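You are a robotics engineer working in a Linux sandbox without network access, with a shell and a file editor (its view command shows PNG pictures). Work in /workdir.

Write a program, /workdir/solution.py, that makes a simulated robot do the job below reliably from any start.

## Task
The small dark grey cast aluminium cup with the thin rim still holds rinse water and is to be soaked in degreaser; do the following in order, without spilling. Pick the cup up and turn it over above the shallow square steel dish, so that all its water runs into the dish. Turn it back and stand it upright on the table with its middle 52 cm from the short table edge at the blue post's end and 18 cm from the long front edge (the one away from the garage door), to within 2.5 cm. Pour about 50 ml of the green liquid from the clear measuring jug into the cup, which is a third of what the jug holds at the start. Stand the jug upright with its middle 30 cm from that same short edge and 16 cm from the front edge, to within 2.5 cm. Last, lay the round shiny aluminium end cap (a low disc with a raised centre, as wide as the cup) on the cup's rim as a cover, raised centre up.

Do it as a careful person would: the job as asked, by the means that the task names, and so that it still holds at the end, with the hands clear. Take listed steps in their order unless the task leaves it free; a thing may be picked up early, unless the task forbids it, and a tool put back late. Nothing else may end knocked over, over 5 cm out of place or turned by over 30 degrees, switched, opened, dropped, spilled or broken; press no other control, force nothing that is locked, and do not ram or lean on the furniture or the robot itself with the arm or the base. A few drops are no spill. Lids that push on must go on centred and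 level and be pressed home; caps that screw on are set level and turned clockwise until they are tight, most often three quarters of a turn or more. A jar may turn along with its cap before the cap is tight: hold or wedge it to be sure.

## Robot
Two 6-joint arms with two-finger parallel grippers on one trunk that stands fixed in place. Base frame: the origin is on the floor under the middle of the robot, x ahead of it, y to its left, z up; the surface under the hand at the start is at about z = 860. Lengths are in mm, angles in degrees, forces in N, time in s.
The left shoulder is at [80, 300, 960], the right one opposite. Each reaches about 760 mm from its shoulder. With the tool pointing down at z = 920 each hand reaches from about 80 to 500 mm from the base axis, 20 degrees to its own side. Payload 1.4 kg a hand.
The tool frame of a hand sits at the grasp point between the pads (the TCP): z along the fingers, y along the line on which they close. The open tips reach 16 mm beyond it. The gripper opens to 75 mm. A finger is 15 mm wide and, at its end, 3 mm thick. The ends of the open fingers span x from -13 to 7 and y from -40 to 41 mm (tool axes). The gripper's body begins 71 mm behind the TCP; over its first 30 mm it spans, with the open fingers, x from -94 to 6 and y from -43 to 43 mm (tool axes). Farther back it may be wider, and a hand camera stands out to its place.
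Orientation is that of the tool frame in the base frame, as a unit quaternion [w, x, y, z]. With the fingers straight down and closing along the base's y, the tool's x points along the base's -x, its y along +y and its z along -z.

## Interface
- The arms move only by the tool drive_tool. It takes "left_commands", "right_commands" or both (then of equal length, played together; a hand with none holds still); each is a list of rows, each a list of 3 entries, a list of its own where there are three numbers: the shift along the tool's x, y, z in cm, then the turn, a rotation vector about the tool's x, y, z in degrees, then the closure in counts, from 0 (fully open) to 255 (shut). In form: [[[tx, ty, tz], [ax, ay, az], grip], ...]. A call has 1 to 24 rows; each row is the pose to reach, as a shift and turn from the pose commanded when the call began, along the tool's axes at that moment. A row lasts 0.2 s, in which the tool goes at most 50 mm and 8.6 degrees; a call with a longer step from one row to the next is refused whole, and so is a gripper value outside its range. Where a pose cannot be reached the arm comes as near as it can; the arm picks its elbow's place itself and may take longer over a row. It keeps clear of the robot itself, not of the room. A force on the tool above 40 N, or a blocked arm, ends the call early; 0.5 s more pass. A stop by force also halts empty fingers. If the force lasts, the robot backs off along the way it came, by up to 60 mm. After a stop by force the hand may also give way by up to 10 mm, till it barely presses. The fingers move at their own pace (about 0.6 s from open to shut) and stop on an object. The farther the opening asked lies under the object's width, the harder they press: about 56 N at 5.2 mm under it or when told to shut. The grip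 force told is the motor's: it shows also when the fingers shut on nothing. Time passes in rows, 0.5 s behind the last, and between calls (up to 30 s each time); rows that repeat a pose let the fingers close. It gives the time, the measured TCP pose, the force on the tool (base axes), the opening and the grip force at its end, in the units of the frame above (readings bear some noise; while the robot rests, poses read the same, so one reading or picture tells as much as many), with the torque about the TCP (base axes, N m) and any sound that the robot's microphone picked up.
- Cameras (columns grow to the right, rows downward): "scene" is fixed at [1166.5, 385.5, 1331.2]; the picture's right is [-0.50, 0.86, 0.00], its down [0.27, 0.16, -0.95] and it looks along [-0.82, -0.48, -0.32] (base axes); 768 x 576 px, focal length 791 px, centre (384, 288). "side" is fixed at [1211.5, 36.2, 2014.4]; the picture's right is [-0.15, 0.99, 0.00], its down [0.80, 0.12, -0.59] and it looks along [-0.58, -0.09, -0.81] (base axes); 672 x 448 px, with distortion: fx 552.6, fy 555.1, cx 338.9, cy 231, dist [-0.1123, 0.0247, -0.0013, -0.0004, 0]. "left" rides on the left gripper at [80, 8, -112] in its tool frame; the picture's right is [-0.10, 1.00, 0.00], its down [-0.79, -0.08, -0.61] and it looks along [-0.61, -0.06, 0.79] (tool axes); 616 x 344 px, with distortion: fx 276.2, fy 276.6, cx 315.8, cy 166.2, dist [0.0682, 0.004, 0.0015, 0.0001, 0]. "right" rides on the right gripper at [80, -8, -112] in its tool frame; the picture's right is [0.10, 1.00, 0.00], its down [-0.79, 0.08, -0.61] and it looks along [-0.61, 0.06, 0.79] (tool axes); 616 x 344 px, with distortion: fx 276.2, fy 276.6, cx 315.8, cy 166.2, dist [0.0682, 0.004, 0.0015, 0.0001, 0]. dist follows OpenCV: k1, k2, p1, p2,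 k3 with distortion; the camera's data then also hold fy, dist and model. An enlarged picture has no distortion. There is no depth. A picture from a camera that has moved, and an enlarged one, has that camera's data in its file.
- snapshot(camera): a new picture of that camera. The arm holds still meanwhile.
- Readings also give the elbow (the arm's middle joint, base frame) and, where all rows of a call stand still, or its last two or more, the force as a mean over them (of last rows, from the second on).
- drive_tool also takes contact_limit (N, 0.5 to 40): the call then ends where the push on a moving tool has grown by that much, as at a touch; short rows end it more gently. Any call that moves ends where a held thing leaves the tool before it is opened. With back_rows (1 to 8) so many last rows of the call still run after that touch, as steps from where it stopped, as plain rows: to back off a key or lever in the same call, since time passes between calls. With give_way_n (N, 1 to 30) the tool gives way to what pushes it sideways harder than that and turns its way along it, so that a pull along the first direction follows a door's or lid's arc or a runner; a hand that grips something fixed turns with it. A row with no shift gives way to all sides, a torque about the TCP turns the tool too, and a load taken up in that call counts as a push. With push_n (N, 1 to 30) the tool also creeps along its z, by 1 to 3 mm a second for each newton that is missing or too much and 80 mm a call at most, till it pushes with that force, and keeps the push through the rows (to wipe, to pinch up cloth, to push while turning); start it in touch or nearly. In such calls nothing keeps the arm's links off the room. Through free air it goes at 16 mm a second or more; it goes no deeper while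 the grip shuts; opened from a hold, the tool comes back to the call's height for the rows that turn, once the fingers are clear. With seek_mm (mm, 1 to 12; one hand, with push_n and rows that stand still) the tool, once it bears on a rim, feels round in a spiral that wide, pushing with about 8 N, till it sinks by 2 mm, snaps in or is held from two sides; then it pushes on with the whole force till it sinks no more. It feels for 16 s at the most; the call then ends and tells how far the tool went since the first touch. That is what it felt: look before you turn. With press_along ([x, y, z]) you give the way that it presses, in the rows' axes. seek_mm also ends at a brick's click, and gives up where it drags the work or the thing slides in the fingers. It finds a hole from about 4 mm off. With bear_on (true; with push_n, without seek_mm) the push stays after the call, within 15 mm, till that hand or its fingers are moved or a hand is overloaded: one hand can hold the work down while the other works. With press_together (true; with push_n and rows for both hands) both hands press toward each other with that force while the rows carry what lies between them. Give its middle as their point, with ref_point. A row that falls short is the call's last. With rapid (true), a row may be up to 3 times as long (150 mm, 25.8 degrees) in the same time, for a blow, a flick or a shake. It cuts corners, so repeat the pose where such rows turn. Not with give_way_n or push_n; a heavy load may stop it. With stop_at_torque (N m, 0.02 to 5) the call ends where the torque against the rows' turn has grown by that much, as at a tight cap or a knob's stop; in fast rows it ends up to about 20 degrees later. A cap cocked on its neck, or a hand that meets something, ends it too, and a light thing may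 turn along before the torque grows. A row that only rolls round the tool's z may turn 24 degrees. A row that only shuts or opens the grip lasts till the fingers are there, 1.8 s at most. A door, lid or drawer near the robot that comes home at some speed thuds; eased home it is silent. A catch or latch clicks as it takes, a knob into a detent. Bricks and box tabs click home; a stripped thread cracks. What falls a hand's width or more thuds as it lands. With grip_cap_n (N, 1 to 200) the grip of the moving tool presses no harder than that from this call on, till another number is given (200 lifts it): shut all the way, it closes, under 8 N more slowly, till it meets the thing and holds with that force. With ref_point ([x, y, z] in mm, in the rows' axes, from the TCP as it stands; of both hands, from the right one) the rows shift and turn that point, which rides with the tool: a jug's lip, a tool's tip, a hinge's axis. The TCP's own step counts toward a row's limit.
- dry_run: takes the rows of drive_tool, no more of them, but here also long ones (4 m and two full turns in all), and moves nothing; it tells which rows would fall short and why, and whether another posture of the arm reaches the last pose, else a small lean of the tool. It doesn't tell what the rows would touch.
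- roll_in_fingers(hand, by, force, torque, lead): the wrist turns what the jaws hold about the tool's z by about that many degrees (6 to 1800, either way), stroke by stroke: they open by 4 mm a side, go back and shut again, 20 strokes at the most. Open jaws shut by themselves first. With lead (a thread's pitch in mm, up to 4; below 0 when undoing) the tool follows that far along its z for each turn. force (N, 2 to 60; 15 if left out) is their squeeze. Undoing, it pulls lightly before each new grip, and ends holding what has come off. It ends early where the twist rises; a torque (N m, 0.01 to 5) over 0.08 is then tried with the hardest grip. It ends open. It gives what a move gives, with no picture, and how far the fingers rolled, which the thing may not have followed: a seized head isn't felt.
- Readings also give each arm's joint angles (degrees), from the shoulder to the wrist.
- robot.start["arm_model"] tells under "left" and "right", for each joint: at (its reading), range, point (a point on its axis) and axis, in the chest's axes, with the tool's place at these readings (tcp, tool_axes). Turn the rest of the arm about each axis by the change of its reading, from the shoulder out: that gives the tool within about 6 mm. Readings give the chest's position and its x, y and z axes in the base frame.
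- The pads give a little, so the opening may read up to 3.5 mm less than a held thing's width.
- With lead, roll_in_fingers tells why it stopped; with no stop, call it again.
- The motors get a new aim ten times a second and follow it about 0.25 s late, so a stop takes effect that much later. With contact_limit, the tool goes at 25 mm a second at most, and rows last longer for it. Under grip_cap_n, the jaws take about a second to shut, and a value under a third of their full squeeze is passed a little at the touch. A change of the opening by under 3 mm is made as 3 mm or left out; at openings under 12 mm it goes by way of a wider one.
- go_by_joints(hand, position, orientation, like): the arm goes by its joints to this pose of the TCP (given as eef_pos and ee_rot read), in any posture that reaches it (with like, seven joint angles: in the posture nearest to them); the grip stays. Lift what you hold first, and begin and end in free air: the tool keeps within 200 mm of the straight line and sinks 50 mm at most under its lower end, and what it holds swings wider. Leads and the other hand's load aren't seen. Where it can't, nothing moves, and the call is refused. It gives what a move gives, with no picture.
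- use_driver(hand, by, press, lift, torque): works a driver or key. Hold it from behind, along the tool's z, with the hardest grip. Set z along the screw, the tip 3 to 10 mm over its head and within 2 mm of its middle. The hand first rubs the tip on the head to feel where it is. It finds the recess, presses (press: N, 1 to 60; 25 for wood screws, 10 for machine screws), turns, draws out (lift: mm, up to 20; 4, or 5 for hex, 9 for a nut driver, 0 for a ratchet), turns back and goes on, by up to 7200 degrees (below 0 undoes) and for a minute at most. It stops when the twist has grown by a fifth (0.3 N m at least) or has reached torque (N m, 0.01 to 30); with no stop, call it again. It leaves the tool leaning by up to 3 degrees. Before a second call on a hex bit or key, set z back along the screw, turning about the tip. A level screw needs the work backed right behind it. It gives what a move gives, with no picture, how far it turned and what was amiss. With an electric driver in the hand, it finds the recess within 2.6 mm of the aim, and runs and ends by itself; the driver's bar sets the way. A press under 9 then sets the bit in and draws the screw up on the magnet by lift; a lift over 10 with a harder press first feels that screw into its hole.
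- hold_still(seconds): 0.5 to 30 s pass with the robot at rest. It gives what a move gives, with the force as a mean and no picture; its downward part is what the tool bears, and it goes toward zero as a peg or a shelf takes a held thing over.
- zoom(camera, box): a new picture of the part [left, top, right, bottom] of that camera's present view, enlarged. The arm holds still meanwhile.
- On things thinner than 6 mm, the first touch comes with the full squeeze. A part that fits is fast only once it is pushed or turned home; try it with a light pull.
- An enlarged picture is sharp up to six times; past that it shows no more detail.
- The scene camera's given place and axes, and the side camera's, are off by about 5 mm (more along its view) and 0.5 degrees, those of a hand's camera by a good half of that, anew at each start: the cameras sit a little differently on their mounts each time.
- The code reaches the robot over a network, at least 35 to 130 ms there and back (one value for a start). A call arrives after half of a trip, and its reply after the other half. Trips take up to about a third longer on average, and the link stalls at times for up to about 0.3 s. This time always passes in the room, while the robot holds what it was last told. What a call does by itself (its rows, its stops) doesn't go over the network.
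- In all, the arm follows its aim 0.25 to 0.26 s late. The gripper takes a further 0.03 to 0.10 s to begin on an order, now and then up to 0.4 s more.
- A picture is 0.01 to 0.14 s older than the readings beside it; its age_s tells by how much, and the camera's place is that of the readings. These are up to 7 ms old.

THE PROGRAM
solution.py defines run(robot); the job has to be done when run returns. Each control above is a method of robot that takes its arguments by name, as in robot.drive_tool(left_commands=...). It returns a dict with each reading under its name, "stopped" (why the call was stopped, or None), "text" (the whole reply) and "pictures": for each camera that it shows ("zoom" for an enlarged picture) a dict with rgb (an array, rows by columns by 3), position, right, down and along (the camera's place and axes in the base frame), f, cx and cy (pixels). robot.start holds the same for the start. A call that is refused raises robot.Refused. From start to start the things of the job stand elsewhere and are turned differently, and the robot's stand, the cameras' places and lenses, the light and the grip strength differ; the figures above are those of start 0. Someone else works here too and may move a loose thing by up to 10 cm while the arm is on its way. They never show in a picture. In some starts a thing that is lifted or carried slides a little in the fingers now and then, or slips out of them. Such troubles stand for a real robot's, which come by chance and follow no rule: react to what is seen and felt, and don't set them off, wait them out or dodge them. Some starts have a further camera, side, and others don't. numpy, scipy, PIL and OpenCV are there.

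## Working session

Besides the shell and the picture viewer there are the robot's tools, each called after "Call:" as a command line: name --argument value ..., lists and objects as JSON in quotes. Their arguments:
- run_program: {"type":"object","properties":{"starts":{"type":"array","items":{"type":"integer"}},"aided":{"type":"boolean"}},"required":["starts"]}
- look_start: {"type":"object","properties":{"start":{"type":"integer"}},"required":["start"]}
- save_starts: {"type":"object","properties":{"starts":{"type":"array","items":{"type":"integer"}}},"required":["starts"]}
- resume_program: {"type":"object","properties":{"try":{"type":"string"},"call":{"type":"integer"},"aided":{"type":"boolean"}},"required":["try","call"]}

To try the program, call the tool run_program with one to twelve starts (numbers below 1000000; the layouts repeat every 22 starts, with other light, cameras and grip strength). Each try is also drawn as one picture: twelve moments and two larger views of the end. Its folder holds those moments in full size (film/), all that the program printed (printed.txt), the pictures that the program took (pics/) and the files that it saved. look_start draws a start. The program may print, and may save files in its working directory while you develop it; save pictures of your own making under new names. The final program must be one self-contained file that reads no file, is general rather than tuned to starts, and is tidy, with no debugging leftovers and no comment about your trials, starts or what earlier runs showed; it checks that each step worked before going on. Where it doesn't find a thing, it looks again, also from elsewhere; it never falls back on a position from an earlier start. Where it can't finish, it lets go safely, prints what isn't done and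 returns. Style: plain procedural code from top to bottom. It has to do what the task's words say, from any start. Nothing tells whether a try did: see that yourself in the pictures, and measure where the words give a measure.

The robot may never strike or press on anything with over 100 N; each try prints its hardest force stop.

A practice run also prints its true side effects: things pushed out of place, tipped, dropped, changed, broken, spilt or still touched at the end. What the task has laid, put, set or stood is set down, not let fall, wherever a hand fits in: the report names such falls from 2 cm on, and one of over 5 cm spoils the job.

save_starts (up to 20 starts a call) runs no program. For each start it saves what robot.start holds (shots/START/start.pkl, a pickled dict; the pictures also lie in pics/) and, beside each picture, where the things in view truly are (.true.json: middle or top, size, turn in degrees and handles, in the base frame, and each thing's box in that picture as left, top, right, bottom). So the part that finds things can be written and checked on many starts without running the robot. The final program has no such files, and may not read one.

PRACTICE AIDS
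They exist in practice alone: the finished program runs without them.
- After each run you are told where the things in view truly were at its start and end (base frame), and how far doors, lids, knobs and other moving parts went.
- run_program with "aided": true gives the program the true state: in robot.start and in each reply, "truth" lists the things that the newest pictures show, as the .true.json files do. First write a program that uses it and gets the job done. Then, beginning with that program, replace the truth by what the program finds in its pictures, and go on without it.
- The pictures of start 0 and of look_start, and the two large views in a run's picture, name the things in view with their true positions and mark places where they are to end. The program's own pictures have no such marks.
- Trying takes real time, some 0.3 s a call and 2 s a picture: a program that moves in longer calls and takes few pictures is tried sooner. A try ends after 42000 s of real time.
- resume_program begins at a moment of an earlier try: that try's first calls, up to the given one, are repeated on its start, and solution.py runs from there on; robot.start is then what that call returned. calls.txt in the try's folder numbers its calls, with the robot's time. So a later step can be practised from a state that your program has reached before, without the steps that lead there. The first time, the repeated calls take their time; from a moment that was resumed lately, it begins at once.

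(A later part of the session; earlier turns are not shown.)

```bash
cd /workdir/dev; wc -l src/*; cat src/50_hold* src/60_pour*
```

```text
  197 src/10_head.py
  377 src/20_arm.py
  378 src/30_see.py
  220 src/40_find.py
  199 src/50_hold.py
  110 src/60_pour.py
  269 src/70_job.py
 1750 total


# ---------------------------------------------------------------- picking up and setting down

def held_pose(hand):
    return compose(true_pose(hand), arms[hand]["load"][1])


def holding(hand, pose):
    """The tool's pose that brings the held thing to a pose."""
    return compose(pose, inverse(arms[hand]["load"][1]))


def resting(hand, foot, upright):
    """The tool's pose that brings the held thing down on a spot, leaning if the arm's reach needs it."""
    name, seat = arms[hand]["load"]
    axes = pitched(hand, holding(hand, (foot, upright)), MOST_LEAN)[1] @ seat[1]
    return holding(hand, (foot + SOLIDS[name][0][2] * length(axes[:2, 2]) * Z, axes))


def in_fingers(hand):
    """Whether the hand still has its load. Fingers that have lost their squeeze are shut again first."""
    if link["readings"][hand + "_finger_force"] < LEAST_SQUEEZE:
        set_grip(hand, 0)
    least, most = HELD[arms[hand]["load"][0]]
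    return least < opening(hand) < most


def handle_at(tool, pose):
    """The jug's pose, spun round its axis till its handle is in the fingers: pictures show spin poorly."""
    return pose[0], pose[1] @ about(Z, azimuth_of(compose(inverse(pose), tool)[0]) - GRIP_SIDE)


def check_seat(hand):
    """Measure how the held thing sits in the fingers, and tell whether it is still held well.

    The jug is seen by the other hand's camera. A fit that has the thing slide upwards is not believed.
    """
    arm = arms[hand]
    name = arm["load"][0]
    if not in_fingers(hand):
        raise Trouble(f"the {name} is not between the fingers")
    shot = look(OTHER[hand] if name == "jug" else hand)
    outline, doubt = OUTLINES[name], np.array(SEAT_DOUBT[name])
    firm, pivot = compose(true_pose(hand), arm["firm seat"]), inverse(arm["firm seat"])[0]
    slide = LIKELY_SLIDE[name] * np.eye(6)[2]
    slid = fit(shot, outline, shifted(held_pose(hand), -slide[:3]), 3 * doubt + slide, 2000, pivot=pivot)[0]
    close = enlarge(shot, np.vstack([hull_points(name, firm), hull_points(name, slid)]), 12)
    firm, slid = (fit(close, outline, pose, doubt, 2000, pivot=pivot) for pose in (firm, slid))
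    if swung(slid[0], firm[0][1], pivot)[0][2] > firm[0][0][2] + 15:
        slid = firm
    has_slid = slid[1] > firm[1] + 0.07
    chosen = slid if has_slid else firm
    if name == "jug":
        start = handle_at(true_pose(hand), swung(chosen[0], better(firm, slid)[0][1], JUG_MIDDLE))
        chosen = fit(close, outline, start, doubt / [2, 2, 2, 2, 2, 3], 2000, pivot=JUG_MIDDLE)
    pose, quality, seen = chosen
    if quality < GOOD_FIT[name] or seen < LEAST_SEEN:
        return False
    arm["load"] = name, compose(inverse(true_pose(hand)), pose)
    if has_slid:
        arm["firm seat"] = arm["load"][1]
    return abs(inverse(arm["load"][1])[0][2] - arm["grip height"]) < MOST_SLIDE[name]


def grasp_on(name, pitch):
    """The tool's pose in the thing's own frame when it grips it."""
    axes = tool_axes(-94 if name == "jug" else 0, pitch)
    if name == "cap":
        return np.array([1, 0, CAP_FLANGE]) - apply(axes, [7, 0, 16]), axes
    return np.broadcast_to([-95.0, -4, 72] if name == "jug" else [3.0, 0, 36], axes.shape[:-1]), axes


def ease(hand, name, pose, skip, backs):
    """How much room the hand has on its straight way to a pose, in the joints and on the table.

    The cap needs a steady hand, and so more room in the joints.
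    """
    rooms = []
    for back in backs:
        near = pitched(hand, shifted(pose, 8 * Z - back * pose[1][..., 2]), MOST_LEAN)
        spare = joints_for(hand, near)[1] * (0.5 if name == "cap" else 1.5)
        lean = np.abs(tilt_of(near[1]) - tilt_of(pose[1]))
        rooms.append(np.minimum(spare, hand_gap(hand, near, WIDE[name], skip)) - 0.4 * lean)
    return np.min(rooms, axis=0)


def plan_grasp(hand, name, destination):
    """The best pitch and heading for gripping a thing that has to go to that destination."""
    pitches = np.array(PITCHES[name], float)[:, None]
    sides = np.arange(-45.0, 46, 5)
    grasp = grasp_on(name, pitches + 0 * sides)
    facing = bearing(hand, foot_of(name)) + sides if name != "jug" else headings[name] + 0 * sides
    room = ease(hand, name, compose((foot_of(name), about(Z, facing)), grasp), (name,), (0, 40, 80, 120))
    facing_there = bearing(hand, destination) + sides + (90 if name == "jug" else 0)
    there = compose((destination, about(Z, facing_there)), grasp)
    room = np.minimum(room, ease(hand, name, there, (name, "cup"), (0, 40)).max(1)[:, None])
    merit = np.minimum(room, 14) - 0.05 * np.abs(sides) - 0.1 * np.abs(pitches - pitches[0])
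    row, column = np.unravel_index(merit.argmax(), merit.shape)
    if room[row, column] < -3:
        raise Trouble(f"there is no room to grip the {name}")
    return pitches[row, 0], facing[column]


def watch_jug(foot):
    watch("right", foot + 80 * Z, 95, 35, 400, keep_off=room_taken("left", true_pose("left")))


def pick_up(hand, name, destination):
    pitch, facing = plan_grasp(hand, name, destination)
    grasp = grasp_on(name, pitch)
    set_grip(hand, WIDE[name])
    for back in (120, 55, 0):
        upright = about(Z, headings[name] if name == "jug" else facing)
        tool = compose((foot_of(name), upright), grasp)
        pose = shifted(tool, 10 * Z * (name == "cap") - back * tool[1][:, 2])
        if back == 120:
            travel(hand, pose)
        else:
            go_straight(hand, pose, 0.5)
        settle(hand)
        if (back or name != "jug") and not sight(hand, name):
            raise Trouble(f"the {name} is not where it was")
    if name == "cap":
        set_grip(hand, 54)
        go_straight(hand, compose((foot_of(name) - 6 * Z, upright), grasp), 0.1)
    set_grip(hand, 0)
    seat = compose(inverse(true_pose(hand)), (foot_of(name), upright))
    arms[hand].update({"load": (name, seat), "firm seat": seat, "grip height": grasp[0][2]})
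    if not in_fingers(hand):
        raise Trouble(f"the fingers have missed the {name}")
    if name == "jug":
        watch_jug(foot_of(name))
    elif check_seat(hand):
        arms[hand]["firm seat"] = arms[hand]["load"][1]
    go_straight(hand, shifted(true_pose(hand), (CARRY_ROOM[name] + 2) * Z), 0.2)
    loosen(hand, LOAD_DOUBT[name] * np.array([0, 0.3, 0.3, 1, 1, 1, 0, 0, 0, 0, 0, 0]))
    settle(hand)
    if not check_seat(hand):
        lower(hand, foot_of(name), upright)
        raise Trouble(f"the {name} has not come up well with the fingers")


def plan_landing(hand, foot, skip=()):
    """The axes with which the held thing is best set down there."""
    name = arms[hand]["load"][0]
    sides = np.arange(-45.0, 46, 5)
    facing = sides + (headings[name] if name == "jug" else bearing(hand, foot))
    room = ease(hand, name, holding(hand, (foot, about(Z, facing))), skip, (0, 40, 80))
    return about(Z, facing[(np.minimum(room, 14) - 0.05 * np.abs(sides)).argmax()])


def free_spot(name, wished, most):
    """The place nearest to a wished one, and at most so far off, where a thing has room to stand."""
    offsets = np.vstack([reach * level(np.arange(0.0, 360, 30)) for reach in np.linspace(0, most, 7)])
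    room = gap_to_things((wished + offsets)[:, None], SOLIDS[name][0][2], (name,))
    room = np.minimum(room, wished[0] + offsets[:, 0] - foot_of("corner")[0] - 70)
    best = (np.minimum(room, 30) - 10 * length(offsets) / most).argmax()
    if room[best] < 3:
        raise Trouble(f"there is no room to stand the {name}")
    return wished + offsets[best]


def let_go(hand):
    name, pose = arms[hand]["load"][0], held_pose(hand)
    arms[hand].update(load=None, way=None)
    if name == "cap":
        progress["cap raised"] = HEIGHT["cup"] * (length((pose[0] - foot_of("cup"))[:2]) < 30)
    set_grip(hand, min(opening(hand) + 5, 75))
    if name == "cap":
        go_straight(hand, shifted(aimed_pose(hand), 22 * Z), 0.2)
    set_grip(hand, WIDE[name])
    forget(name, pose[0])
    headings[name] = azimuth_of(pose[1][:, 0])
    back_off(hand)


def back_off(hand):
    tool = aimed_pose(hand)
    go_straight(hand, shifted(tool, 4 * Z - 60 * tool[1][:, 2]), 0.4)


def lower(hand, foot, upright):
    go_straight(hand, resting(hand, foot - 4 * Z, upright), 0.08)
    relax(hand)
    let_go(hand)


def set_down(hand, foot):
    name = arms[hand]["load"][0]
    upright = plan_landing(hand, foot)
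    travel(hand, resting(hand, foot + (CARRY_ROOM[name] + 4) * Z, upright), CARRY_PACE)
    if name == "jug":
        watch_jug(foot)
    check_seat(hand)
    go_straight(hand, resting(hand, foot + 10 * Z, upright), 0.2)
    settle(hand)
    check_seat(hand)
    lower(hand, foot, upright)


# ---------------------------------------------------------------- pouring
# A way of tipping is a dict: the rim point, the direction, and the rim point's place at each tilt.

def tipped(lip, place, direction, tilt):
    """The pose of a vessel tipped towards a direction, with a point of its rim held at a place."""
    axes = turn(level(direction + 90) * np.asarray(tilt)[..., None]) @ about(Z, direction - azimuth_of(lip))
    return place - apply(axes, lip), axes


def lowest_way(hand, lip, direction, tilts, spots, heights):
    """The way on which the lip stays lowest over the spots, for as many tilts as the arm has room."""
    name = arms[hand]["load"][0]
    vessel = tipped(lip, spots[:, None] + heights[:, None] * Z, direction, tilts[:, None] + 0 * heights)
    tool, points = holding(hand, vessel), hull_points(name, vessel)
    spare = joints_for(hand, tool)[1]
    margin = np.interp(tilts, [30, 55], TIPPING_ROOM[name])[:, None]
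    floor = TABLE + np.interp(tilts, [45, 60], [20, 13])[:, None]
    free = ((spare > 4) & (hand_gap(hand, tool, opening(hand)) > margin + 2)
            & (gap_to_things(points, 0) > margin) & (points[..., 2].min(-1) > floor))
    count = int(np.cumprod(free.any(1)).sum())
    lowest = free.argmax(1)[:count]
    return {"lip": lip, "direction": direction, "tilts": tilts[:count],
            "places": spots[:count] + heights[lowest, None] * Z, "spare": spare[np.arange(count), lowest]}


def plan_emptying(hand):
    """The way on which the cup turns farthest, low over the dish."""
    def merit(way):
        return 4 * len(way["tilts"]) - 0.4 * way["places"][8:21, 2].mean()

    tilts = np.arange(0.0, 141, 5)
    ways = [lowest_way(hand, 30 * level(side) + HEIGHT["cup"] * Z, bearing(hand, foot_of("dish")) + swing,
                       tilts, foot_of("dish") + 0 * tilts[:, None], np.arange(28.0, 150, 3))
            for side in (-30.0, -40, -50, -60) for swing in (-65, -75, -85, -95, -105)]
    ways = [way for way in ways if 110 in way["tilts"]]
    if not ways:
        raise Trouble("the cup cannot be turned over above the dish")
    return max(ways, key=merit)


def plan_pouring(hand, directions):
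    """The way on which the jug starts beside the cup and its spout comes low over it."""
    def merit(way):
        heights, spare = way["places"][:, 2], min(way["spare"].min(), 20)
        return spare - heights[-4:].mean() - 0.3 * heights.mean() - 0.15 * way["direction"]

    tilts = np.arange(0.0, 86, 5)
    short = np.interp(tilts, [0, 45], [42, 12])[:, None]
    ways = [lowest_way(hand, SPOUT, direction, tilts, foot_of("cup") - short * level(direction),
                       np.arange(62.0, 240, 2)) for direction in directions]
    ways = [way for way in ways if 80 in way["tilts"]]
    if not ways:
        raise Trouble("the jug cannot be brought over the cup")
    return max(ways, key=merit)


def tipping(hand, way, tilts):
    """The tool's poses at some tilts on a way of tipping."""
    places = np.stack([np.interp(tilts, way["tilts"], values) for values in way["places"].T], -1)
    return holding(hand, tipped(way["lip"], places, way["direction"], tilts))


def tip(hand, way, tilt, pace):
    """Tip the held vessel along its way, in stages, making up for the joints' lag after each."""
    arms[hand]["way"] = way
    now = tilt_of(compose(aimed_pose(hand), arms[hand]["load"][1])[1])
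    stages = np.linspace(now, tilt, 2 + int(abs(tilt - now) / 12))
    fade = np.linspace(1, 0, 7)[:, None]
    for first, last in zip(stages, stages[1:]):
        if not in_fingers(hand):
            raise Trouble(f"the {arms[hand]['load'][0]} has left the fingers")
        take_up_slack(hand, 0.6)
        start, (positions, axes) = aimed_pose(hand), tipping(hand, way, np.linspace(first, last, 7))
        swing = turn_vector(start[1] @ axes[0].T)
        follow(hand, (positions + fade * (start[0] - positions[0]), turn(fade * swing) @ axes), pace)


def tip_briskly(hand, way, tilts):
    """Tip the held vessel in one go, a tilt a row: a steady stream neither clings nor spatters."""
    take_up_slack(hand, 0.6)
    play(hand, joints_for(hand, tipping(hand, way, tilts))[0] + arms[hand]["slack"])


def right_again(hand):
    """Turn a tipped vessel upright."""
    tip(hand, arms[hand]["way"], 0, 0.4)
    arms[hand]["way"] = None
    settle(hand)


def liquid_level(shot, foot):
    """The height above the cup's foot at which the green ends on its far wall, or None."""
    heights = np.arange(9.0, 52, 0.5)
    sides = level(azimuth_of(foot - eye_pose(shot)[0]) + np.arange(-40.0, 41))
    image = np.log(cv2.GaussianBlur(shot["rgb"].astype(np.float32), (0, 0), 1) + 8)
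    wall = sample(image, project(shot, foot + CUP_BORE * sides + heights[:, None, None] * Z))
    tints = np.median(wall @ [-1, 0.5, 0.5], axis=1)
    steps = np.convolve(tints, np.repeat([-1, 0, 1], [5, 1, 5]) / 5, "valid")
    peaks = (steps == maximum_filter(steps, 9)) & (steps > max(0.025, 0.5 * steps.max()))
    return heights[5:-5][peaks][-1] if peaks.any() else None


def measure_liquid(hand):
    """The ml of green liquid in the cup, or None if they cannot be seen."""
    close = enlarge(look(hand), hull_points("cup", pose_of("cup")), 10)
    pose, quality, _ = fit(close, cup_outline, pose_of("cup"), [2, 2, 2, 0, 0, 0])
    height = liquid_level(close, pose[0]) if quality > GOOD_FIT["cup"] else None
    return None if height is None else np.pi * CUP_BORE ** 2 * (height - CUP_FLOOR) / 1000
```

```bash
cd /workdir/dev; cat src/70_job*
```

```text
# ---------------------------------------------------------------- the job

def goal_of(name):
    from_front, from_side = GOALS[name]
    return foot_of("corner") + [from_front, GOAL_TRIM[name] - from_side, 0]


def at_goal(name):
    return length(foot_of(name) - goal_of(name)) < 15


def review(next_up=None):
    """Check where all things stand, as someone may have moved them."""
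    for name in sorted(WATCHER, key=lambda name: name == next_up):
        confirm(WATCHER[name], name)
        if WATCHER[name] == "left":
            park("left")


def dish_in_place():
    """Whether the left camera, from either of two places, sees the dish under the held cup."""
    centres, radii = room_taken("right", true_pose("right"))
    for facing in bearing("left", foot_of("dish")) + np.array([-40, 0]):
        with suppress(Trouble):
            watch("left", foot_of("dish"), facing, keep_off=(centres, radii + 40))
            if sight("left", "dish"):
                return True
    return False


def empty_cup():
    pick_up("right", "cup", goal_of("cup"))
    travel("right", tipping("right", plan_emptying("right"), 0.0), CARRY_PACE)
    if not dish_in_place():
        raise Trouble("the dish is not where it was")
    if not check_seat("right"):
        raise Trouble("the cup does not sit well in the fingers")
    way = plan_emptying("right")
    tip("right", way, 30, 0.3)
    settle("right")
    tilts = np.linspace(30, way["tilts"][-1], 25)
    tip_briskly("right", way, tilts[1:])
    link["robot"].hold_still(seconds=2)
    check_seat("right")
    if tilt_of(held_pose("right")[1]) < 100:
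        raise Trouble("the cup has not turned over")
    tip_briskly("right", way, tilts[-2::-1])
    right_again("right")
    park("left")


def stand(name):
    """Stand a thing at its goal, unless it is there already."""
    hand = CARRIER[name]
    if arms[hand]["load"] is None:
        if at_goal(name):
            return
        park(OTHER[hand])
        pick_up(hand, name, goal_of(name))
    set_down(hand, free_spot(name, goal_of(name), 9))
    park(OTHER[hand])
    confirm(hand, name)
    park(hand)
    if not at_goal(name):
        raise Trouble(f"the {name} does not stand at its goal")


def tip_to_brink(way):
    """Tip the jug till it nearly pours, checking its seat on the way. Gives the way that fits that seat.

    The dose hangs on the tilt, so the middle one of the last three sightings sets it.
    """
    turns = []
    for tilt in (0, 35, 50) + 3 * (BRINK - 3,):
        tip("left", way, tilt, 0.3 if tilt < 40 else 0.15)
        settle("left")
        if not check_seat("left"):
            raise Trouble("the jug does not sit well in the fingers")
        seat = arms["left"]["load"][1]
        turns.append(seat[1])
        way = plan_pouring("left", [way["direction"]])
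    middle = sorted(turns[-3:], key=lambda axes: tilt_of(true_pose("left")[1] @ axes))[1]
    arms["left"]["load"] = "jug", swung(seat, middle, JUG_MIDDLE)
    way = plan_pouring("left", [way["direction"]])
    tip("left", way, BRINK, 0.1)
    return way


def pour_once(way, leeway):
    """Tip the jug over the cup for what is still missing, and measure what the cup then holds.

    A short pour puts the onset of the next one later, by at most the leeway.
    """
    if not sight("right", "cup"):
        raise Trouble("the cup is not where it was")
    way = tip_to_brink(way)
    before, onset = progress.get("poured", 0), progress.get("onset", ONSET)
    tilt = min(onset + (before + (DOSE_ML - 2 - before) / SHARE) / ML_PER_DEGREE, way["tilts"][-1])
    progress["poured"] = DOSE_ML - 2
    tip_briskly("left", way, np.r_[BRINK + (tilt - BRINK) * eased(8), [tilt] * 6,
                                   tilt + (BRINK - 5 - tilt) * eased(8)])
    right_again("left")
    after = measure_liquid("right")
    if after is None:
        watch("right", foot_of("cup") + 30 * Z, elevation=55, distance=280, floor=100)
        after = measure_liquid("right")
    if after is None:
        print("The level in the cup cannot be seen, so the amount is only reckoned from the jug's tilt.")
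        return
    onset_seen = tilt - (before + (after - before) / SHARE) / ML_PER_DEGREE
    progress.update(poured=after, onset=min(onset_seen, onset + leeway))


def dose():
    if progress.get("poured", 0) > ENOUGH_ML:
        return
    review("jug")
    stand("cup")
    park("right")
    pick_up("left", "jug", goal_of("jug"))
    park("right")
    way = plan_pouring("left", bearing("left", foot_of("cup")) + np.arange(40.0, 121, 10))
    travel("left", tipping("left", way, 0.0), CARRY_PACE)
    settle("left")
    for leeway in (0.3, 0.8, 3, 4):
        swept = room_taken("left", tipping("left", way, np.linspace(0, 80, 8)))
        at_brink = compose(tipping("left", way, BRINK), arms["left"]["load"][1])
        both = np.vstack([hull_points("jug", at_brink)[::2], hull_points("cup", pose_of("cup"))])
        watch("right", foot_of("cup") + HEIGHT["cup"] * Z, way["direction"] + 70, 48, 300, 100, swept, both)
        pour_once(way, leeway)
        if progress["poured"] > ENOUGH_ML:
            return
    raise Trouble("too little liquid has run into the cup")


def watch_rim():
    """Bring the left camera to where it sees the cup's rim across the right camera's view."""
    rim = foot_of("cup") + HEIGHT["cup"] * Z
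    watch("left", rim, bearing("right", rim) - 80, 35, 300, 120)


def cap_offset(cap):
    """How far a cap near that pose is off the cup's middle, or None if that cannot be seen.

    Each hand camera tells the part that lies across its view.
    """
    ways, amounts = [], []
    both = np.vstack([hull_points("cup", pose_of("cup")), hull_points("cap", cap)])
    for hand in HANDS:
        close = enlarge(look(hand), both, 18)
        wall, wall_quality, _ = fit(close, wall_outline, pose_of("cup"), [5, 5, 3, 0, 0, 0])
        near = shifted(cap, wall[0] - foot_of("cup"))
        lid, lid_quality, _ = fit(close, cap_outline, near, [4, 4, 3, 1, 2, 0], 2000)
        if wall_quality < GOOD_FIT["cup"] or lid_quality < GOOD_FIT["cap"]:
            return None
        ways.append(level(azimuth_of(wall[0] - eye_pose(close)[0]) + 90))
        amounts.append(ways[-1] @ (lid[0] - wall[0]))
    return np.linalg.pinv(ways) @ amounts


def covered():
    offset = cap_offset(pose_of("cap"))
    return offset is not None and length(offset) < 5


def cover_cup():
    if progress.get("cap raised"):
        watch("right", foot_of("cap"))
        watch_rim()
        if covered():
            return
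    review("cap")
    stand("cup")
    stand("jug")
    pick_up("right", "cap", foot_of("cup") + HEIGHT["cup"] * Z)
    upright = plan_landing("right", foot_of("cup") + HEIGHT["cup"] * Z, ("cup",))
    travel("right", resting("right", foot_of("cup") + (HEIGHT["cup"] + 22) * Z, upright), CARRY_PACE)
    if not (check_seat("right") and sight("right", "cup")):
        raise Trouble("the cap is not seen above the cup")
    rim = foot_of("cup") + HEIGHT["cup"] * Z
    watch_rim()
    for _ in range(4):
        go_straight("right", resting("right", rim + 2 * Z, upright), 0.1)
        settle("right")
        offset = cap_offset(held_pose("right"))
        if offset is None or length(offset) < 1.5:
            break
        rim[:2] = (held_pose("right")[0] - offset)[:2]
    let_go("right")
    if not covered():
        raise Trouble("the cap does not lie on the middle of the cup's rim")


def free_hand(hand):
    """Bring a hand up from the table, with what it still holds upright."""
    arm = arms[hand]
    if arm["load"] and not in_fingers(hand):
        let_go(hand)
    elif arm["way"]:
        right_again(hand)
    elif not arm["load"] and aimed_pose(hand)[0][2] < TABLE + 100:
        with suppress(Trouble):
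            back_off(hand)
    if not arm["load"]:
        rise(hand)


def recover():
    """Get back to empty hands and known places."""
    for hand in HANDS:
        free_hand(hand)
    for hand in HANDS:
        if arms[hand]["load"]:
            held = arms[hand]["load"][0]
            for name in set(WATCHER) - {held}:
                with suppress(Trouble):
                    confirm(OTHER[hand], name)
            park(OTHER[hand])
            set_down(hand, free_spot(held, foot_of(held) * [1, 1, 0] + TABLE * Z, 90))
    park_both()
    if len(headings) == len(WATCHER):
        review()


def attempt(step):
    """Try a step a few times, and tell whether it has worked."""
    for count in range(4):
        try:
            if count:
                recover()
            step()
            return True
        except (Trouble, link["robot"].Refused) as trouble:
            print(f"Trouble: {trouble}.")
    return False


def give_up():
    """Lower what is held onto the table, let go and bring the hands clear."""
    for hand in HANDS:
        with suppress(Trouble, link["robot"].Refused):
            free_hand(hand)
        with suppress(Trouble, link["robot"].Refused):
            if arms[hand]["load"]:
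                name, (foot, axes) = arms[hand]["load"][0], held_pose(hand)
                spot = free_spot(name, foot * [1, 1, 0] + TABLE * Z, 120)
                travel(hand, holding(hand, (spot + 20 * Z, axes)), CARRY_PACE)
                go_straight(hand, holding(hand, (spot - 3 * Z, axes)), 0.1)
                let_go(hand)
            park(hand)


def run(robot):
    set_up(robot)
    steps = [("finding the things", survey),
             ("emptying the cup", empty_cup),
             ("standing the cup at its place", lambda: stand("cup")),
             ("pouring the degreaser", dose),
             ("standing the jug at its place", lambda: stand("jug")),
             ("covering the cup", cover_cup),
             ("bringing the hands clear", park_both)]
    for number, (_, step) in enumerate(steps):
        if not attempt(step):
            give_up()
            print("Not done:", ", ".join(words for words, _ in steps[number:]) + ".")
            return
    print(f"Done. The cup holds about {progress['poured']:.0f} ml.")
```

```bash
cd /workdir/dev; cat src/10_head.py src/20_arm.py
```

```text
"""Empty the cup into the dish, stand it at its place, pour degreaser in and cover it.

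All seeing is done with the hand cameras, by fitting the outlines of the things to the edges in
the pictures. A Kalman filter learns how far each arm's readings are off from those fits and from
the room's straight lines. Lengths are in mm and angles in degrees. A pose is (position, axes). A
thing's own frame has its origin in the middle of its foot, and the jug's x points at its spout.
"""
import itertools
from contextlib import suppress

import cv2
import numpy as np
from scipy.ndimage import maximum_filter
from scipy.spatial import KDTree
from scipy.spatial.transform import Rotation

TABLE = 860.0
HANDS = ("left", "right")
OTHER = {"left": "right", "right": "left"}
X, Y, Z = np.eye(3)

# Goals, as distances from the table's front edge and from its short edge, and how much nearer to
# the short edge a thing's axis is aimed. The jug's middle lies between its axis and its handle.
GOALS = {"cup": (180.0, 520.0), "jug": (160.0, 300.0)}
GOAL_TRIM = {"cup": 6.0, "jug": 21.0}
DOSE_ML = 50.0
ENOUGH_ML = 43.5

# The room that each thing takes up, as upright cylinders: x, y, radius, bottom, top.
SOLIDS = {
    "cup": [(0, 0, 31, 0, 55)],
    "cap": [(0, 0, 31, 0, 16)],
    "dish": [(0, 0, 62, 0, 12)] + [(x, y, 24, 0, 12) for x in (-38, 38) for y in (-38, 38)],
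    "jug": [(0, 0, 53, 0, 40), (0, 0, 57, 55, 95), (0, 0, 60, 110, 145), (62, 0, 8, 143, 145),
            (56, 0, 8, 130, 134), (-72, 0, 13, 125, 140), (-92, 0, 12, 30, 140)],
}
HEIGHT = {"cup": 55.0, "cap": 15.0, "dish": 12.0, "jug": 145.0}
# Balls that cover a finger (y from its pad) and the rest of the hand: x, y, z, radius.
FINGER_BALLS = np.array([(1, 2, 11, 6), (-1, 3, -2, 8), (-2, 4, -16, 9), (-19, 4, -16, 9),
                         (-6, 7, -36, 13), (-36, 7, -36, 13), (-8, 11, -56, 16),
                         (-44, 11, -56, 16), (-79, 11, -60, 16)], float)
BODY_BALLS = np.array([(x, y, -86, 25) for x in (-17, -71) for y in (-26, 26)]
                      + [(80, 0, -112, 20), (40, 0, -128, 18), (-44, 0, -130, 36),
                         (-44, 0, -175, 42), (-100, 0, -166, 36)], float)

# Where the filter keeps its unknowns. Per arm: six joint offsets, the shift of the camera on its
# mount and the shift of the arm's base. Per thing, and for the table's corner: x and y.
SLOTS = {"left": slice(0, 12), "right": slice(12, 24), "cup": slice(24, 26), "cap": slice(26, 28),
         "dish": slice(28, 30), "jug": slice(30, 32), "corner": slice(32, 34)}
ARM_DOUBT = np.array([0.6, 0.7, 0.7, 3, 3, 3, 4, 4, 4, 30, 30, 30])
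TIP_DOUBT = 3.0
MOST_JOINT_ERROR = 8.6
ARM_DRIFT = np.array([0.08, 0.05, 0.05, 0.15, 0.15, 0.2, 0, 0, 0, 0.4, 0.4, 0.4])
FINGER_BIAS = np.array([-2.9, -1.1, 0.1])

# Commands lead the joints by a slack for sag and friction. The part for friction is the push.
MOST_SLACK = np.array([2.5, 4, 4, 7, 7, 7])
MOST_PUSH = np.array([0.17, 0.45, 0.32, 0.35, 0.2, 0.25])

# Views of the table: swing towards the other arm, reach, height and pitch of the hand.
VIEWS = {"left": [(0, 320, 250, 30), (32, 330, 250, 26), (-15, 220, 200, 8), (10, 210, 200, 8)],
         "right": [(32, 330, 250, 26), (0, 320, 250, 30), (15, 250, 220, 16), (0, 210, 200, 8)]}
MORE_VIEWS = [(-12, 280, 230, 24), (14, 340, 260, 26), (45, 300, 240, 20), (22, 220, 200, 8)]
PARKED = (-15, 220, 210, 10)
WATCHER = {"jug": "left", "dish": "right", "cup": "right", "cap": "right"}
LEAST_SEEN = 0.22
GOOD_FIT = {"cup": 0.37, "cap": 0.3, "dish": 0.38, "jug": 0.27}

# Grips: pitches of the fingers, best first; openings before and during the hold.
PITCHES = {"cup": (52, 55, 58, 48, 44), "cap": (45, 48, 51, 54, 40, 35), "jug": (66, 70, 62)}
WIDE = {"cup": 75, "cap": 75, "jug": 30}
HELD = {"cup": (57, 65), "cap": (41, 47), "jug": (6, 14)}
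LEAST_SQUEEZE = 10.0
CARRIER = {"cup": "right", "cap": "right", "jug": "left"}
SEAT_DOUBT = {"cup": (1.2, 1.2, 1.2, 0.6, 2, 0), "cap": (1.2, 1.2, 1.2, 0.4, 1, 0),
              "jug": (2, 2, 2, 3, 3, 3)}
LIKELY_SLIDE = {"cup": 8, "cap": 0, "jug": 8}
MOST_SLIDE = {"cup": 10, "cap": 6, "jug": 18}
LOAD_DOUBT = {"cup": 0.4, "cap": 0.2, "jug": 1.0}
CARRY_PACE = 0.5
CARRY_ROOM = {"cup": 14, "cap": 18, "jug": 24}
TIPPING_ROOM = {"cup": (11, 9), "jug": (14, 5)}
HAND_ROOM = 22
ELBOW_ROOM = 140
MOST_LEAN = 14

SPOUT = np.array([70.0, 0, 144])
JUG_MIDDLE = np.array([0, 0, 72.0])
JUG_SHRINK = np.array([0.987] * 3 + [1] * 3)
GRIP_SIDE = 177.5
SCALE_SIDE = 77.0
SCALE_MARKS = (120.4, 107.0, 93.5, 79.7, 65.2, 50.4, 34.7)
CUP_BORE = 28.0
CUP_FLOOR = 7.0
CAP_FLANGE = 8.0

# The full jug begins to pour at ONSET, and each further degree frees so many ml. A brisk tip
# from BRINK and back lets a share of that run out.
BRINK = 61.0
ONSET = 67.95
ML_PER_DEGREE = 9.2
SHARE = 0.72

link = {}
arms = {}
belief = {}
headings = {}
progress = {}


class Trouble(Exception):
    """A step has not gone as planned."""


# ---------------------------------------------------------------- geometry

def turn(vector):
    """Rotation matrices from rotation vectors."""
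    vector = np.asarray(vector, float)
    matrices = Rotation.from_rotvec(vector.reshape(-1, 3), degrees=True).as_matrix()
    return matrices.reshape(vector.shape + (3,))


def about(axis, angle):
    return turn(np.asarray(angle, float)[..., None] * axis)


def turn_vector(matrix):
    return Rotation.from_matrix(matrix).as_rotvec(degrees=True)


def apply(matrix, vector):
    return (matrix @ np.asarray(vector, float)[..., None])[..., 0]


def length(vector):
    return np.linalg.norm(vector, axis=-1)


def unit(vector):
    return vector / (length(vector)[..., None] + 1e-12)


def level(azimuth):
    """The horizontal unit vector with that azimuth."""
    angle = np.radians(azimuth)
    return np.stack([np.cos(angle), np.sin(angle), 0 * angle], -1)


def azimuth_of(vector):
    return np.degrees(np.arctan2(vector[..., 1], vector[..., 0]))


def tilt_of(axes):
    return np.degrees(np.arccos(np.clip(axes[..., 2, 2], -1, 1)))


def wrapped(angle):
    return (angle + 180) % 360 - 180


def tool_axes(azimuth, pitch):
    """The fingers point towards the azimuth, raised by pitch from straight down."""
    return about(Z, azimuth) @ about(Y, 180 - np.asarray(pitch, float))


def compose(outer, inner):
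    return outer[0] + apply(outer[1], inner[0]), outer[1] @ inner[1]


def inverse(pose):
    back = np.swapaxes(pose[1], -1, -2)
    return -apply(back, pose[0]), back


def shifted(pose, shift):
    return pose[0] + shift, pose[1]


def swung(pose, axes, pivot):
    """A pose turned to other axes round a point given in its own frame."""
    return pose[0] + (pose[1] - axes) @ pivot, axes


def eased(count):
    """So many shares that lead from 0 to 1, setting off and ending gently."""
    return (1 - np.cos(np.pi * np.arange(1, count + 1) / count)) / 2


def between(start, end):
    """Closely spaced poses on the straight way from one pose to another."""
    swing = turn_vector(end[1] @ start[1].T)
    count = 2 + int(max(length(end[0] - start[0]) / 8, length(swing) / 3))
    share = np.linspace(0, 1, count)[:, None]
    return start[0] + share * (end[0] - start[0]), turn(share * swing) @ start[1]


# ---------------------------------------------------------------- the arms

def set_up(robot):
    link.update(robot=robot, readings=robot.start)
    headings.clear()
    progress.clear()
    doubt = np.r_[ARM_DOUBT, ARM_DOUBT, np.full(10, 1000.0)]
    belief.update(mean=np.zeros(len(doubt)), cov=np.diag(doubt ** 2))
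    for hand in HANDS:
        model = robot.start["arm_model"][hand]
        used = [0, 1, 3, 4, 5, 6]
        points = np.array(model["point"])[used] + robot.start["chest position"]
        at = np.array(model["at"])[used]
        axes = Rotation.from_matrix(np.array(model["tool_axes"]).T).as_matrix()
        tcp = np.array(model["tcp"]) + robot.start["chest position"]
        wrist = points[5] + axes[:, 2] * ((points[4] - points[5]) @ axes[:, 2])
        outward = np.cross(model["axis"][1], Z)
        forearm = points[3] - points[2]
        picture = robot.start["pictures"][hand]
        arms[hand] = {
            "base": np.r_[points[0, :2], points[1, 2]],
            "offset": (points[1] - points[0]) @ outward,
            "links": (length(points[2] - points[1]), length(forearm), length(wrist - points[3])),
            "bend": np.degrees(np.arctan2(forearm @ outward, forearm[2])) - at[1] - at[2],
            "wrist": axes.T @ (wrist - tcp),
            "range": np.array(model["range"])[used] - np.array([0, 0, 0, 0, 90, 0])[:, None],
            "mount": compose(inverse(read_pose(hand)), camera_pose(picture)),
            "commanded": read_pose(hand),
            "slack": np.zeros(6),
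            "push": np.zeros(6),
            "grip": 0,
            "load": None,
            "way": None,
        }
        tip = read_pose(hand)
        rows = np.zeros((3, len(doubt)))
        rows[:, SLOTS[hand]] = (corrected(hand, tip, np.eye(12))[0] - tip[0]).T
        learn(rows, np.zeros(3), TIP_DOUBT ** 2 * np.eye(3))


def read_pose(hand):
    w, x, y, z = link["readings"][hand + "_ee_rot"]
    return np.array(link["readings"][hand + "_eef_pos"]), Rotation.from_quat([x, y, z, w]).as_matrix()


def opening(hand):
    return link["readings"][hand + "_opening"]


def skeleton(hand, joints):
    """The tool's pose, the shoulder, the elbow and the end of the forearm at these joint angles."""
    arm = arms[hand]
    yaw, shoulder, elbow, pitch, swivel, roll = np.moveaxis(joints, -1, 0)
    plane = about(Z, yaw)
    points = [arm["base"] + arm["offset"] * plane[..., 0]]
    leans = (shoulder, shoulder + elbow + arm["bend"], shoulder + elbow + pitch)
    for size, lean in zip(arm["links"], leans):
        points.append(points[-1] + size * (plane @ about(Y, lean))[..., 2])
    axes = plane @ about(Y, leans[2]) @ about(X, -swivel) @ about(Z, roll)
    return (points[3] - axes @ arm["wrist"], axes), *points[:3]


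def forward(hand, joints):
    return skeleton(hand, joints)[0]


def backward(hand, pose):
    """Joint angles for a pose of the tool, and by how many degrees they stay inside their range."""
    arm = arms[hand]
    position, axes = pose
    upper, fore, last = arm["links"]
    wrist = position + axes @ arm["wrist"] - arm["base"]
    yaw = azimuth_of(wrist)
    local = about(Z, -yaw) @ axes
    lean = np.arctan2(local[..., 0, 2], local[..., 2, 2]) % (2 * np.pi)
    out = length(wrist[..., :2]) - arm["offset"] - last * np.sin(lean)
    up = wrist[..., 2] - last * np.cos(lean)
    stretch = (out ** 2 + up ** 2 - upper ** 2 - fore ** 2) / (2 * upper * fore)
    fold = np.arccos(np.clip(stretch, -1, 1))
    shoulder = np.arctan2(out, up) - np.arctan2(fore * np.sin(fold), upper + fore * np.cos(fold))
    across = np.cos(lean)[..., None] * local[..., 0, :] - np.sin(lean)[..., None] * local[..., 2, :]
    elbow = fold - np.radians(arm["bend"])
    joints = wrapped(np.degrees(np.stack([
        np.radians(yaw), shoulder, elbow, lean - shoulder - elbow,
        np.arcsin(np.clip(local[..., 1, 2], -1, 1)), np.arctan2(-across[..., 1], across[..., 0])], -1)))
    spare = np.minimum(joints - arm["range"][:, 0], arm["range"][:, 1] - joints).min(-1)
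    return joints, np.minimum(spare, np.where(stretch > 1, 100 * (1 - stretch), np.degrees(fold)) - 10)


def errors_of(hand):
    return belief["mean"][SLOTS[hand]]


def shift_at(hand, joints, shift):
    """The part of an arm's shift that shows at these joint angles: less where it is stretched."""
    _, shoulder, elbow, end = skeleton(hand, joints)
    reach = np.maximum(*(np.abs(((end - start) * shift).sum(-1)) for start in (shoulder, elbow)))
    angle = np.degrees(reach / (length(np.cross(end - shoulder, end - elbow)) + 1))
    return shift / np.maximum(angle / MOST_JOINT_ERROR, 1)[..., None]


def corrected(hand, pose, errors):
    """Where the tool truly is when its pose reads as given."""
    joints = backward(hand, pose)[0] + errors[..., :6]
    return shifted(forward(hand, joints), shift_at(hand, joints, errors[..., 9:]))


def joints_for(hand, pose):
    """The joint readings at which the tool truly has this pose, and their spare range."""
    errors = errors_of(hand)
    joints, spare = backward(hand, pose)
    for _ in range(3):
        joints = backward(hand, shifted(pose, -shift_at(hand, joints, errors[9:])))[0]
    joints = joints - errors[:6]
    return joints, np.minimum(spare, backward(hand, forward(hand, joints))[1])


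def true_pose(hand):
    return corrected(hand, read_pose(hand), errors_of(hand))


def aimed_joints(hand):
    return backward(hand, arms[hand]["commanded"])[0] - arms[hand]["slack"]


def aimed_pose(hand):
    return corrected(hand, forward(hand, aimed_joints(hand)), errors_of(hand))


def bearing(hand, point):
    return azimuth_of(point - arms[hand]["base"])


def send(hand, poses, **options):
    """Play commanded poses, one a row. Tells why the call ended early, or gives None."""
    arm = arms[hand]
    shifts, swings = compose(inverse(arm["commanded"]), poses)
    rows = [[(shift / 10).tolist(), swing.tolist(), arm["grip"]]
            for shift, swing in zip(shifts, turn_vector(swings))]
    link["readings"] = reply = link["robot"].drive_tool(**{hand + "_commands": rows}, **options)
    reason = reply["stopped"] or next((key for key in reply if "out of reach" in key), None)
    arm["commanded"] = read_pose(hand) if reason else (poses[0][-1], poses[1][-1])
    if reason:
        arm.update(slack=np.zeros(6), push=np.zeros(6))
    return reason


def play(hand, joints):
    reason = send(hand, forward(hand, joints))
    if reason:
        raise Trouble(f"the {hand} arm stopped: {reason}")


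def drive(hand, joints, pace=1.0):
    """Go through a list of joint readings, easing in and out of each call."""
    arm = arms[hand]
    commands = [backward(hand, arm["commanded"])[0]]
    for wanted, step in zip(joints, np.diff(np.vstack([aimed_joints(hand), joints]), axis=0)):
        push = np.clip(arm["push"] + 2 * step, -MOST_PUSH, MOST_PUSH)
        arm.update(slack=arm["slack"] + push - arm["push"], push=push)
        commands.append(wanted + arm["slack"])
    joints = np.array(commands)
    positions, axes = forward(hand, joints)
    swings = length(turn_vector(axes[1:] @ np.swapaxes(axes[:-1], 1, 2)))
    steps = np.maximum(length(np.diff(positions, axis=0)) / 28, swings / 5) / pace + 1e-6
    marks = np.r_[0, np.cumsum(steps)]
    calls = int(np.ceil(marks[-1] / 23))
    rows = int(np.ceil(marks[-1] / calls)) + 1
    for call in range(calls):
        wanted = (call + eased(rows)) * marks[-1] / calls
        play(hand, np.array([np.interp(wanted, marks, angles) for angles in joints.T]).T)


def take_up_slack(hand, share):
    """Add part of what the joints lag behind their aim to all further commands."""
    arm = arms[hand]
    more = share * (aimed_joints(hand) - backward(hand, read_pose(hand))[0])
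    arm.update(slack=np.clip(arm["slack"] + more, -MOST_SLACK, MOST_SLACK),
               push=np.clip(arm["push"] + more, -MOST_PUSH, MOST_PUSH))


def settle(hand):
    """Make up for the sag and friction of the joints. A stretched arm holds its height less well."""
    wanted = aimed_joints(hand)
    goal = forward(hand, wanted)
    tolerance = [1.2, 1.2, np.interp(backward(hand, goal)[1], [6, 30], [4, 1.8])]
    for _ in range(4):
        position, axes = read_pose(hand)
        if length((position - goal[0]) / tolerance) < 1 and length(turn_vector(axes @ goal[1].T)) < 0.8:
            return
        take_up_slack(hand, 0.8)
        drive(hand, wanted[None], 0.3)


def relax(hand):
    """Go to the same aim without making up for a load."""
    wanted = aimed_joints(hand)
    arms[hand].update(slack=np.zeros(6), push=np.zeros(6))
    drive(hand, wanted[None], 0.1)


def follow(hand, poses, pace=1.0):
    joints, spare = joints_for(hand, poses)
    if spare.min() < min(0, spare[0] - 1):
        raise Trouble(f"the {hand} arm cannot reach that far")
    drive(hand, joints, pace)


def pitched(hand, pose, most):
    """Poses pitched up round the TCP by as little as gives the joints room, but at most so far."""
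    leans = np.arange(0, most, 0.5)
    position = pose[0][..., None, :]
    turned = about(level(bearing(hand, position) - 90), leans) @ pose[1][..., None, :, :]
    best = (np.minimum(joints_for(hand, (position, turned))[1], 6) - 0.1 * leans).argmax(-1)
    return pose[0], np.take_along_axis(turned, best[..., None, None, None], -3)[..., 0, :, :]


def go_straight(hand, pose, pace=1.0):
    follow(hand, pitched(hand, between(aimed_pose(hand), pose), MOST_LEAN), pace)


def set_grip(hand, width, **options):
    """Move the fingers to an opening, with the arm at rest."""
    arms[hand]["grip"] = int(np.clip(round(255 * (1 - width / 75)), 0, 255))
    position, axes = arms[hand]["commanded"]
    send(hand, (np.array([position] * 3), np.array([axes] * 3)), **options)


# ---------------------------------------------------------------- keeping clear

def foot_of(name):
    return np.r_[belief["mean"][SLOTS[name]], TABLE + progress.get(name + " raised", 0)]


def pose_of(name):
    return foot_of(name), about(Z, headings[name])


def hull_points(name, pose):
    """Points all round a thing that has this pose."""
    points = np.vstack([[x, y, z] + radius * level(np.arange(0.0, 360, 30 if radius > 30 else 90))
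                        for x, y, radius, bottom, top in SOLIDS[name] for z in np.linspace(bottom, top, 3)])
    return pose[0][..., None, :] + points @ np.swapaxes(pose[1], -1, -2)


def gap_to_things(centres, radii, skip=()):
    """The least distance from a set of balls to the things on the table."""
    gap = np.full(centres.shape[:-2], 1000.0)
    for name in headings:
        if name in skip or any(arm["load"] and arm["load"][0] == name for arm in arms.values()):
            continue
        for x, y, radius, _, height in SOLIDS[name]:
            middle = foot_of(name) + about(Z, headings[name]) @ [x, y, 0]
            aside = length((centres - middle)[..., :2]) - radius
            above = centres[..., 2] - middle[2] - height
            outside = np.hypot(np.maximum(aside, 0), np.maximum(above, 0))
            gap = np.minimum(gap, (outside + np.minimum(np.maximum(aside, above), 0) - radii).min(-1))
    return gap


def arm_balls(hand, pose, width):
    """Centres and radii of balls that cover the hand and the forearm."""
    pad = FINGER_BALLS + [0, width / 2, 0, 0]
    balls = np.vstack([pad, pad * [1, -1, 1, 1], BODY_BALLS])
    centres = pose[0][..., None, :] + balls[:, :3] @ np.swapaxes(pose[1], -1, -2)
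    _, _, elbow, end = skeleton(hand, backward(hand, pose)[0])
    forearm = np.stack([end + share * (elbow - end) for share in np.linspace(0, 1, 5)], -2)
    return np.concatenate([centres, forearm], -2), np.r_[balls[:, 3], np.full(5, 43.0)]


def room_taken(hand, poses):
    """One list of the balls that an arm and its load fill at some poses."""
    centres, radii = arm_balls(hand, poses, opening(hand))
    if arms[hand]["load"]:
        name, seat = arms[hand]["load"]
        points = hull_points(name, compose(poses, seat))
        centres, radii = np.concatenate([centres, points], -2), np.r_[radii, np.full(points.shape[-2], 8.0)]
    return centres.reshape(-1, 3), np.resize(radii, centres.size // 3)


def gap_to_balls(centres, radii, others):
    gaps = [KDTree(others[0][others[1] == radius]).query(centres)[0] - radius for radius in set(others[1])]
    return (np.min(gaps, axis=0) - radii).min(-1)


def hand_gap(hand, pose, width, skip=()):
    """The least distance from the hand and forearm to the table, the things and the other arm."""
    centres, radii = arm_balls(hand, pose, width)
    other = room_taken(OTHER[hand], true_pose(OTHER[hand]))
    return np.min([gap_to_things(centres, radii, skip), (centres[..., 2] - radii).min(-1) - TABLE,
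                   gap_to_balls(centres, radii, other) - 10], axis=0)


def thing_gap(name, pose, skip=()):
    """The least distance from a carried thing to the table and the things on it."""
    points = hull_points(name, pose)
    return np.minimum(gap_to_things(points, 0, skip + (name,)), points[..., 2].min(-1) - TABLE)


def gap_at(hand, pose):
    gap = hand_gap(hand, pose, opening(hand))
    if arms[hand]["load"]:
        name, seat = arms[hand]["load"]
        gap = np.minimum(gap, thing_gap(name, compose(pose, seat)) + HAND_ROOM - CARRY_ROOM[name])
    return gap


def joint_line(first, last):
    return np.linspace(first, last, 2 + int(np.abs(last - first).max() / 1.5))


def ways_between(hand, start, goal):
    """Lists of joint readings that lead to a pose: ever higher ways, then detours near the robot.

    A load stays upright, and goes round a thing rather than over it.
    """
    (first, spare), (last, last_spare) = joints_for(hand, start), joints_for(hand, goal)
    bulges = (0, 50, 120) if arms[hand]["load"] else (0,)
    for lift, bulge in itertools.product((0, 8, 16, 30, 55, 80, 120, 160, 200), bulges):
        top = min(start[0][2], goal[0][2]) + lift
        corners = [shifted(pose, Z * max(0, top - pose[0][2])) for pose in (start, goal)]
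        up, across, down = (between(a, b) for a, b in zip([start] + corners, corners + [goal]))
        if bulge:
            to_edge = compose(across, arms[hand]["load"][1])[0][:, 0] - foot_of("corner")[0] - 58
            nearer = np.clip(to_edge, 0, bulge * np.sin(np.linspace(0, np.pi, len(to_edge))))
            across = shifted(across, -nearer[:, None] * X)
        legs = [joints_for(hand, pitched(hand, leg, MOST_LEAN)) for leg in (up, across, down)]
        if not arms[hand]["load"]:
            legs[1] = joint_line(legs[0][0][-1], legs[2][0][0]), legs[2][1][:1]
        if np.concatenate([leg[1] for leg in legs]).min() >= min(0, spare - 1):
            yield np.vstack([leg[0] for leg in legs])
    if last_spare > 0 and not arms[hand]["load"]:
        views = itertools.product(range(-20, 41, 15), (200, 280, 360), (200, 270, 340), (10, 30, 50))
        stops = [joints_for(hand, polar_pose(hand, *view))[0] for view in views]
        for stop in sorted(stops, key=lambda stop: length(stop - first) + length(stop - last)):
            yield np.vstack([joint_line(first, stop), joint_line(stop, last)])


def travel(hand, goal, pace=1.0):
    """Go to a pose on the first way that keeps clear of everything known."""
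    start, goal, best = aimed_pose(hand), pitched(hand, goal, MOST_LEAN), (-14, None)
    for joints in ways_between(hand, start, goal):
        poses = corrected(hand, forward(hand, joints), errors_of(hand))
        gap = gap_at(hand, poses)
        needed = np.minimum(gap[0] + 0.3 * length(poses[0] - start[0]),
                            gap[-1] + 0.3 * length(poses[0] - goal[0]))
        surplus = (gap - np.minimum(needed, HAND_ROOM)).min()
        if surplus > best[0]:
            best = surplus, joints
        if surplus > -2:
            break
    if best[1] is None:
        raise Trouble(f"the {hand} arm has no clear way")
    drive(hand, best[1], pace)


def park(hand):
    travel(hand, polar_pose(hand, *PARKED))


def park_both():
    for hand in HANDS:
        park(hand)


def rise(hand):
    """Lift the hand straight up, to well above the things."""
    start = aimed_pose(hand)
    if start[0][2] < TABLE + 180:
        follow(hand, pitched(hand, between(start, shifted(start, (TABLE + 190 - start[0][2]) * Z)), 60))


def polar_pose(hand, inward, reach, height, pitch):
    """A pose straight out from the shoulder, swung inwards."""
    azimuth = -inward if hand == "left" else inward
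    position = arms[hand]["base"] * [1, 1, 0] + reach * level(float(azimuth)) + (TABLE + height) * Z
    return pitched(hand, (position, tool_axes(azimuth, pitch)), 40)
```

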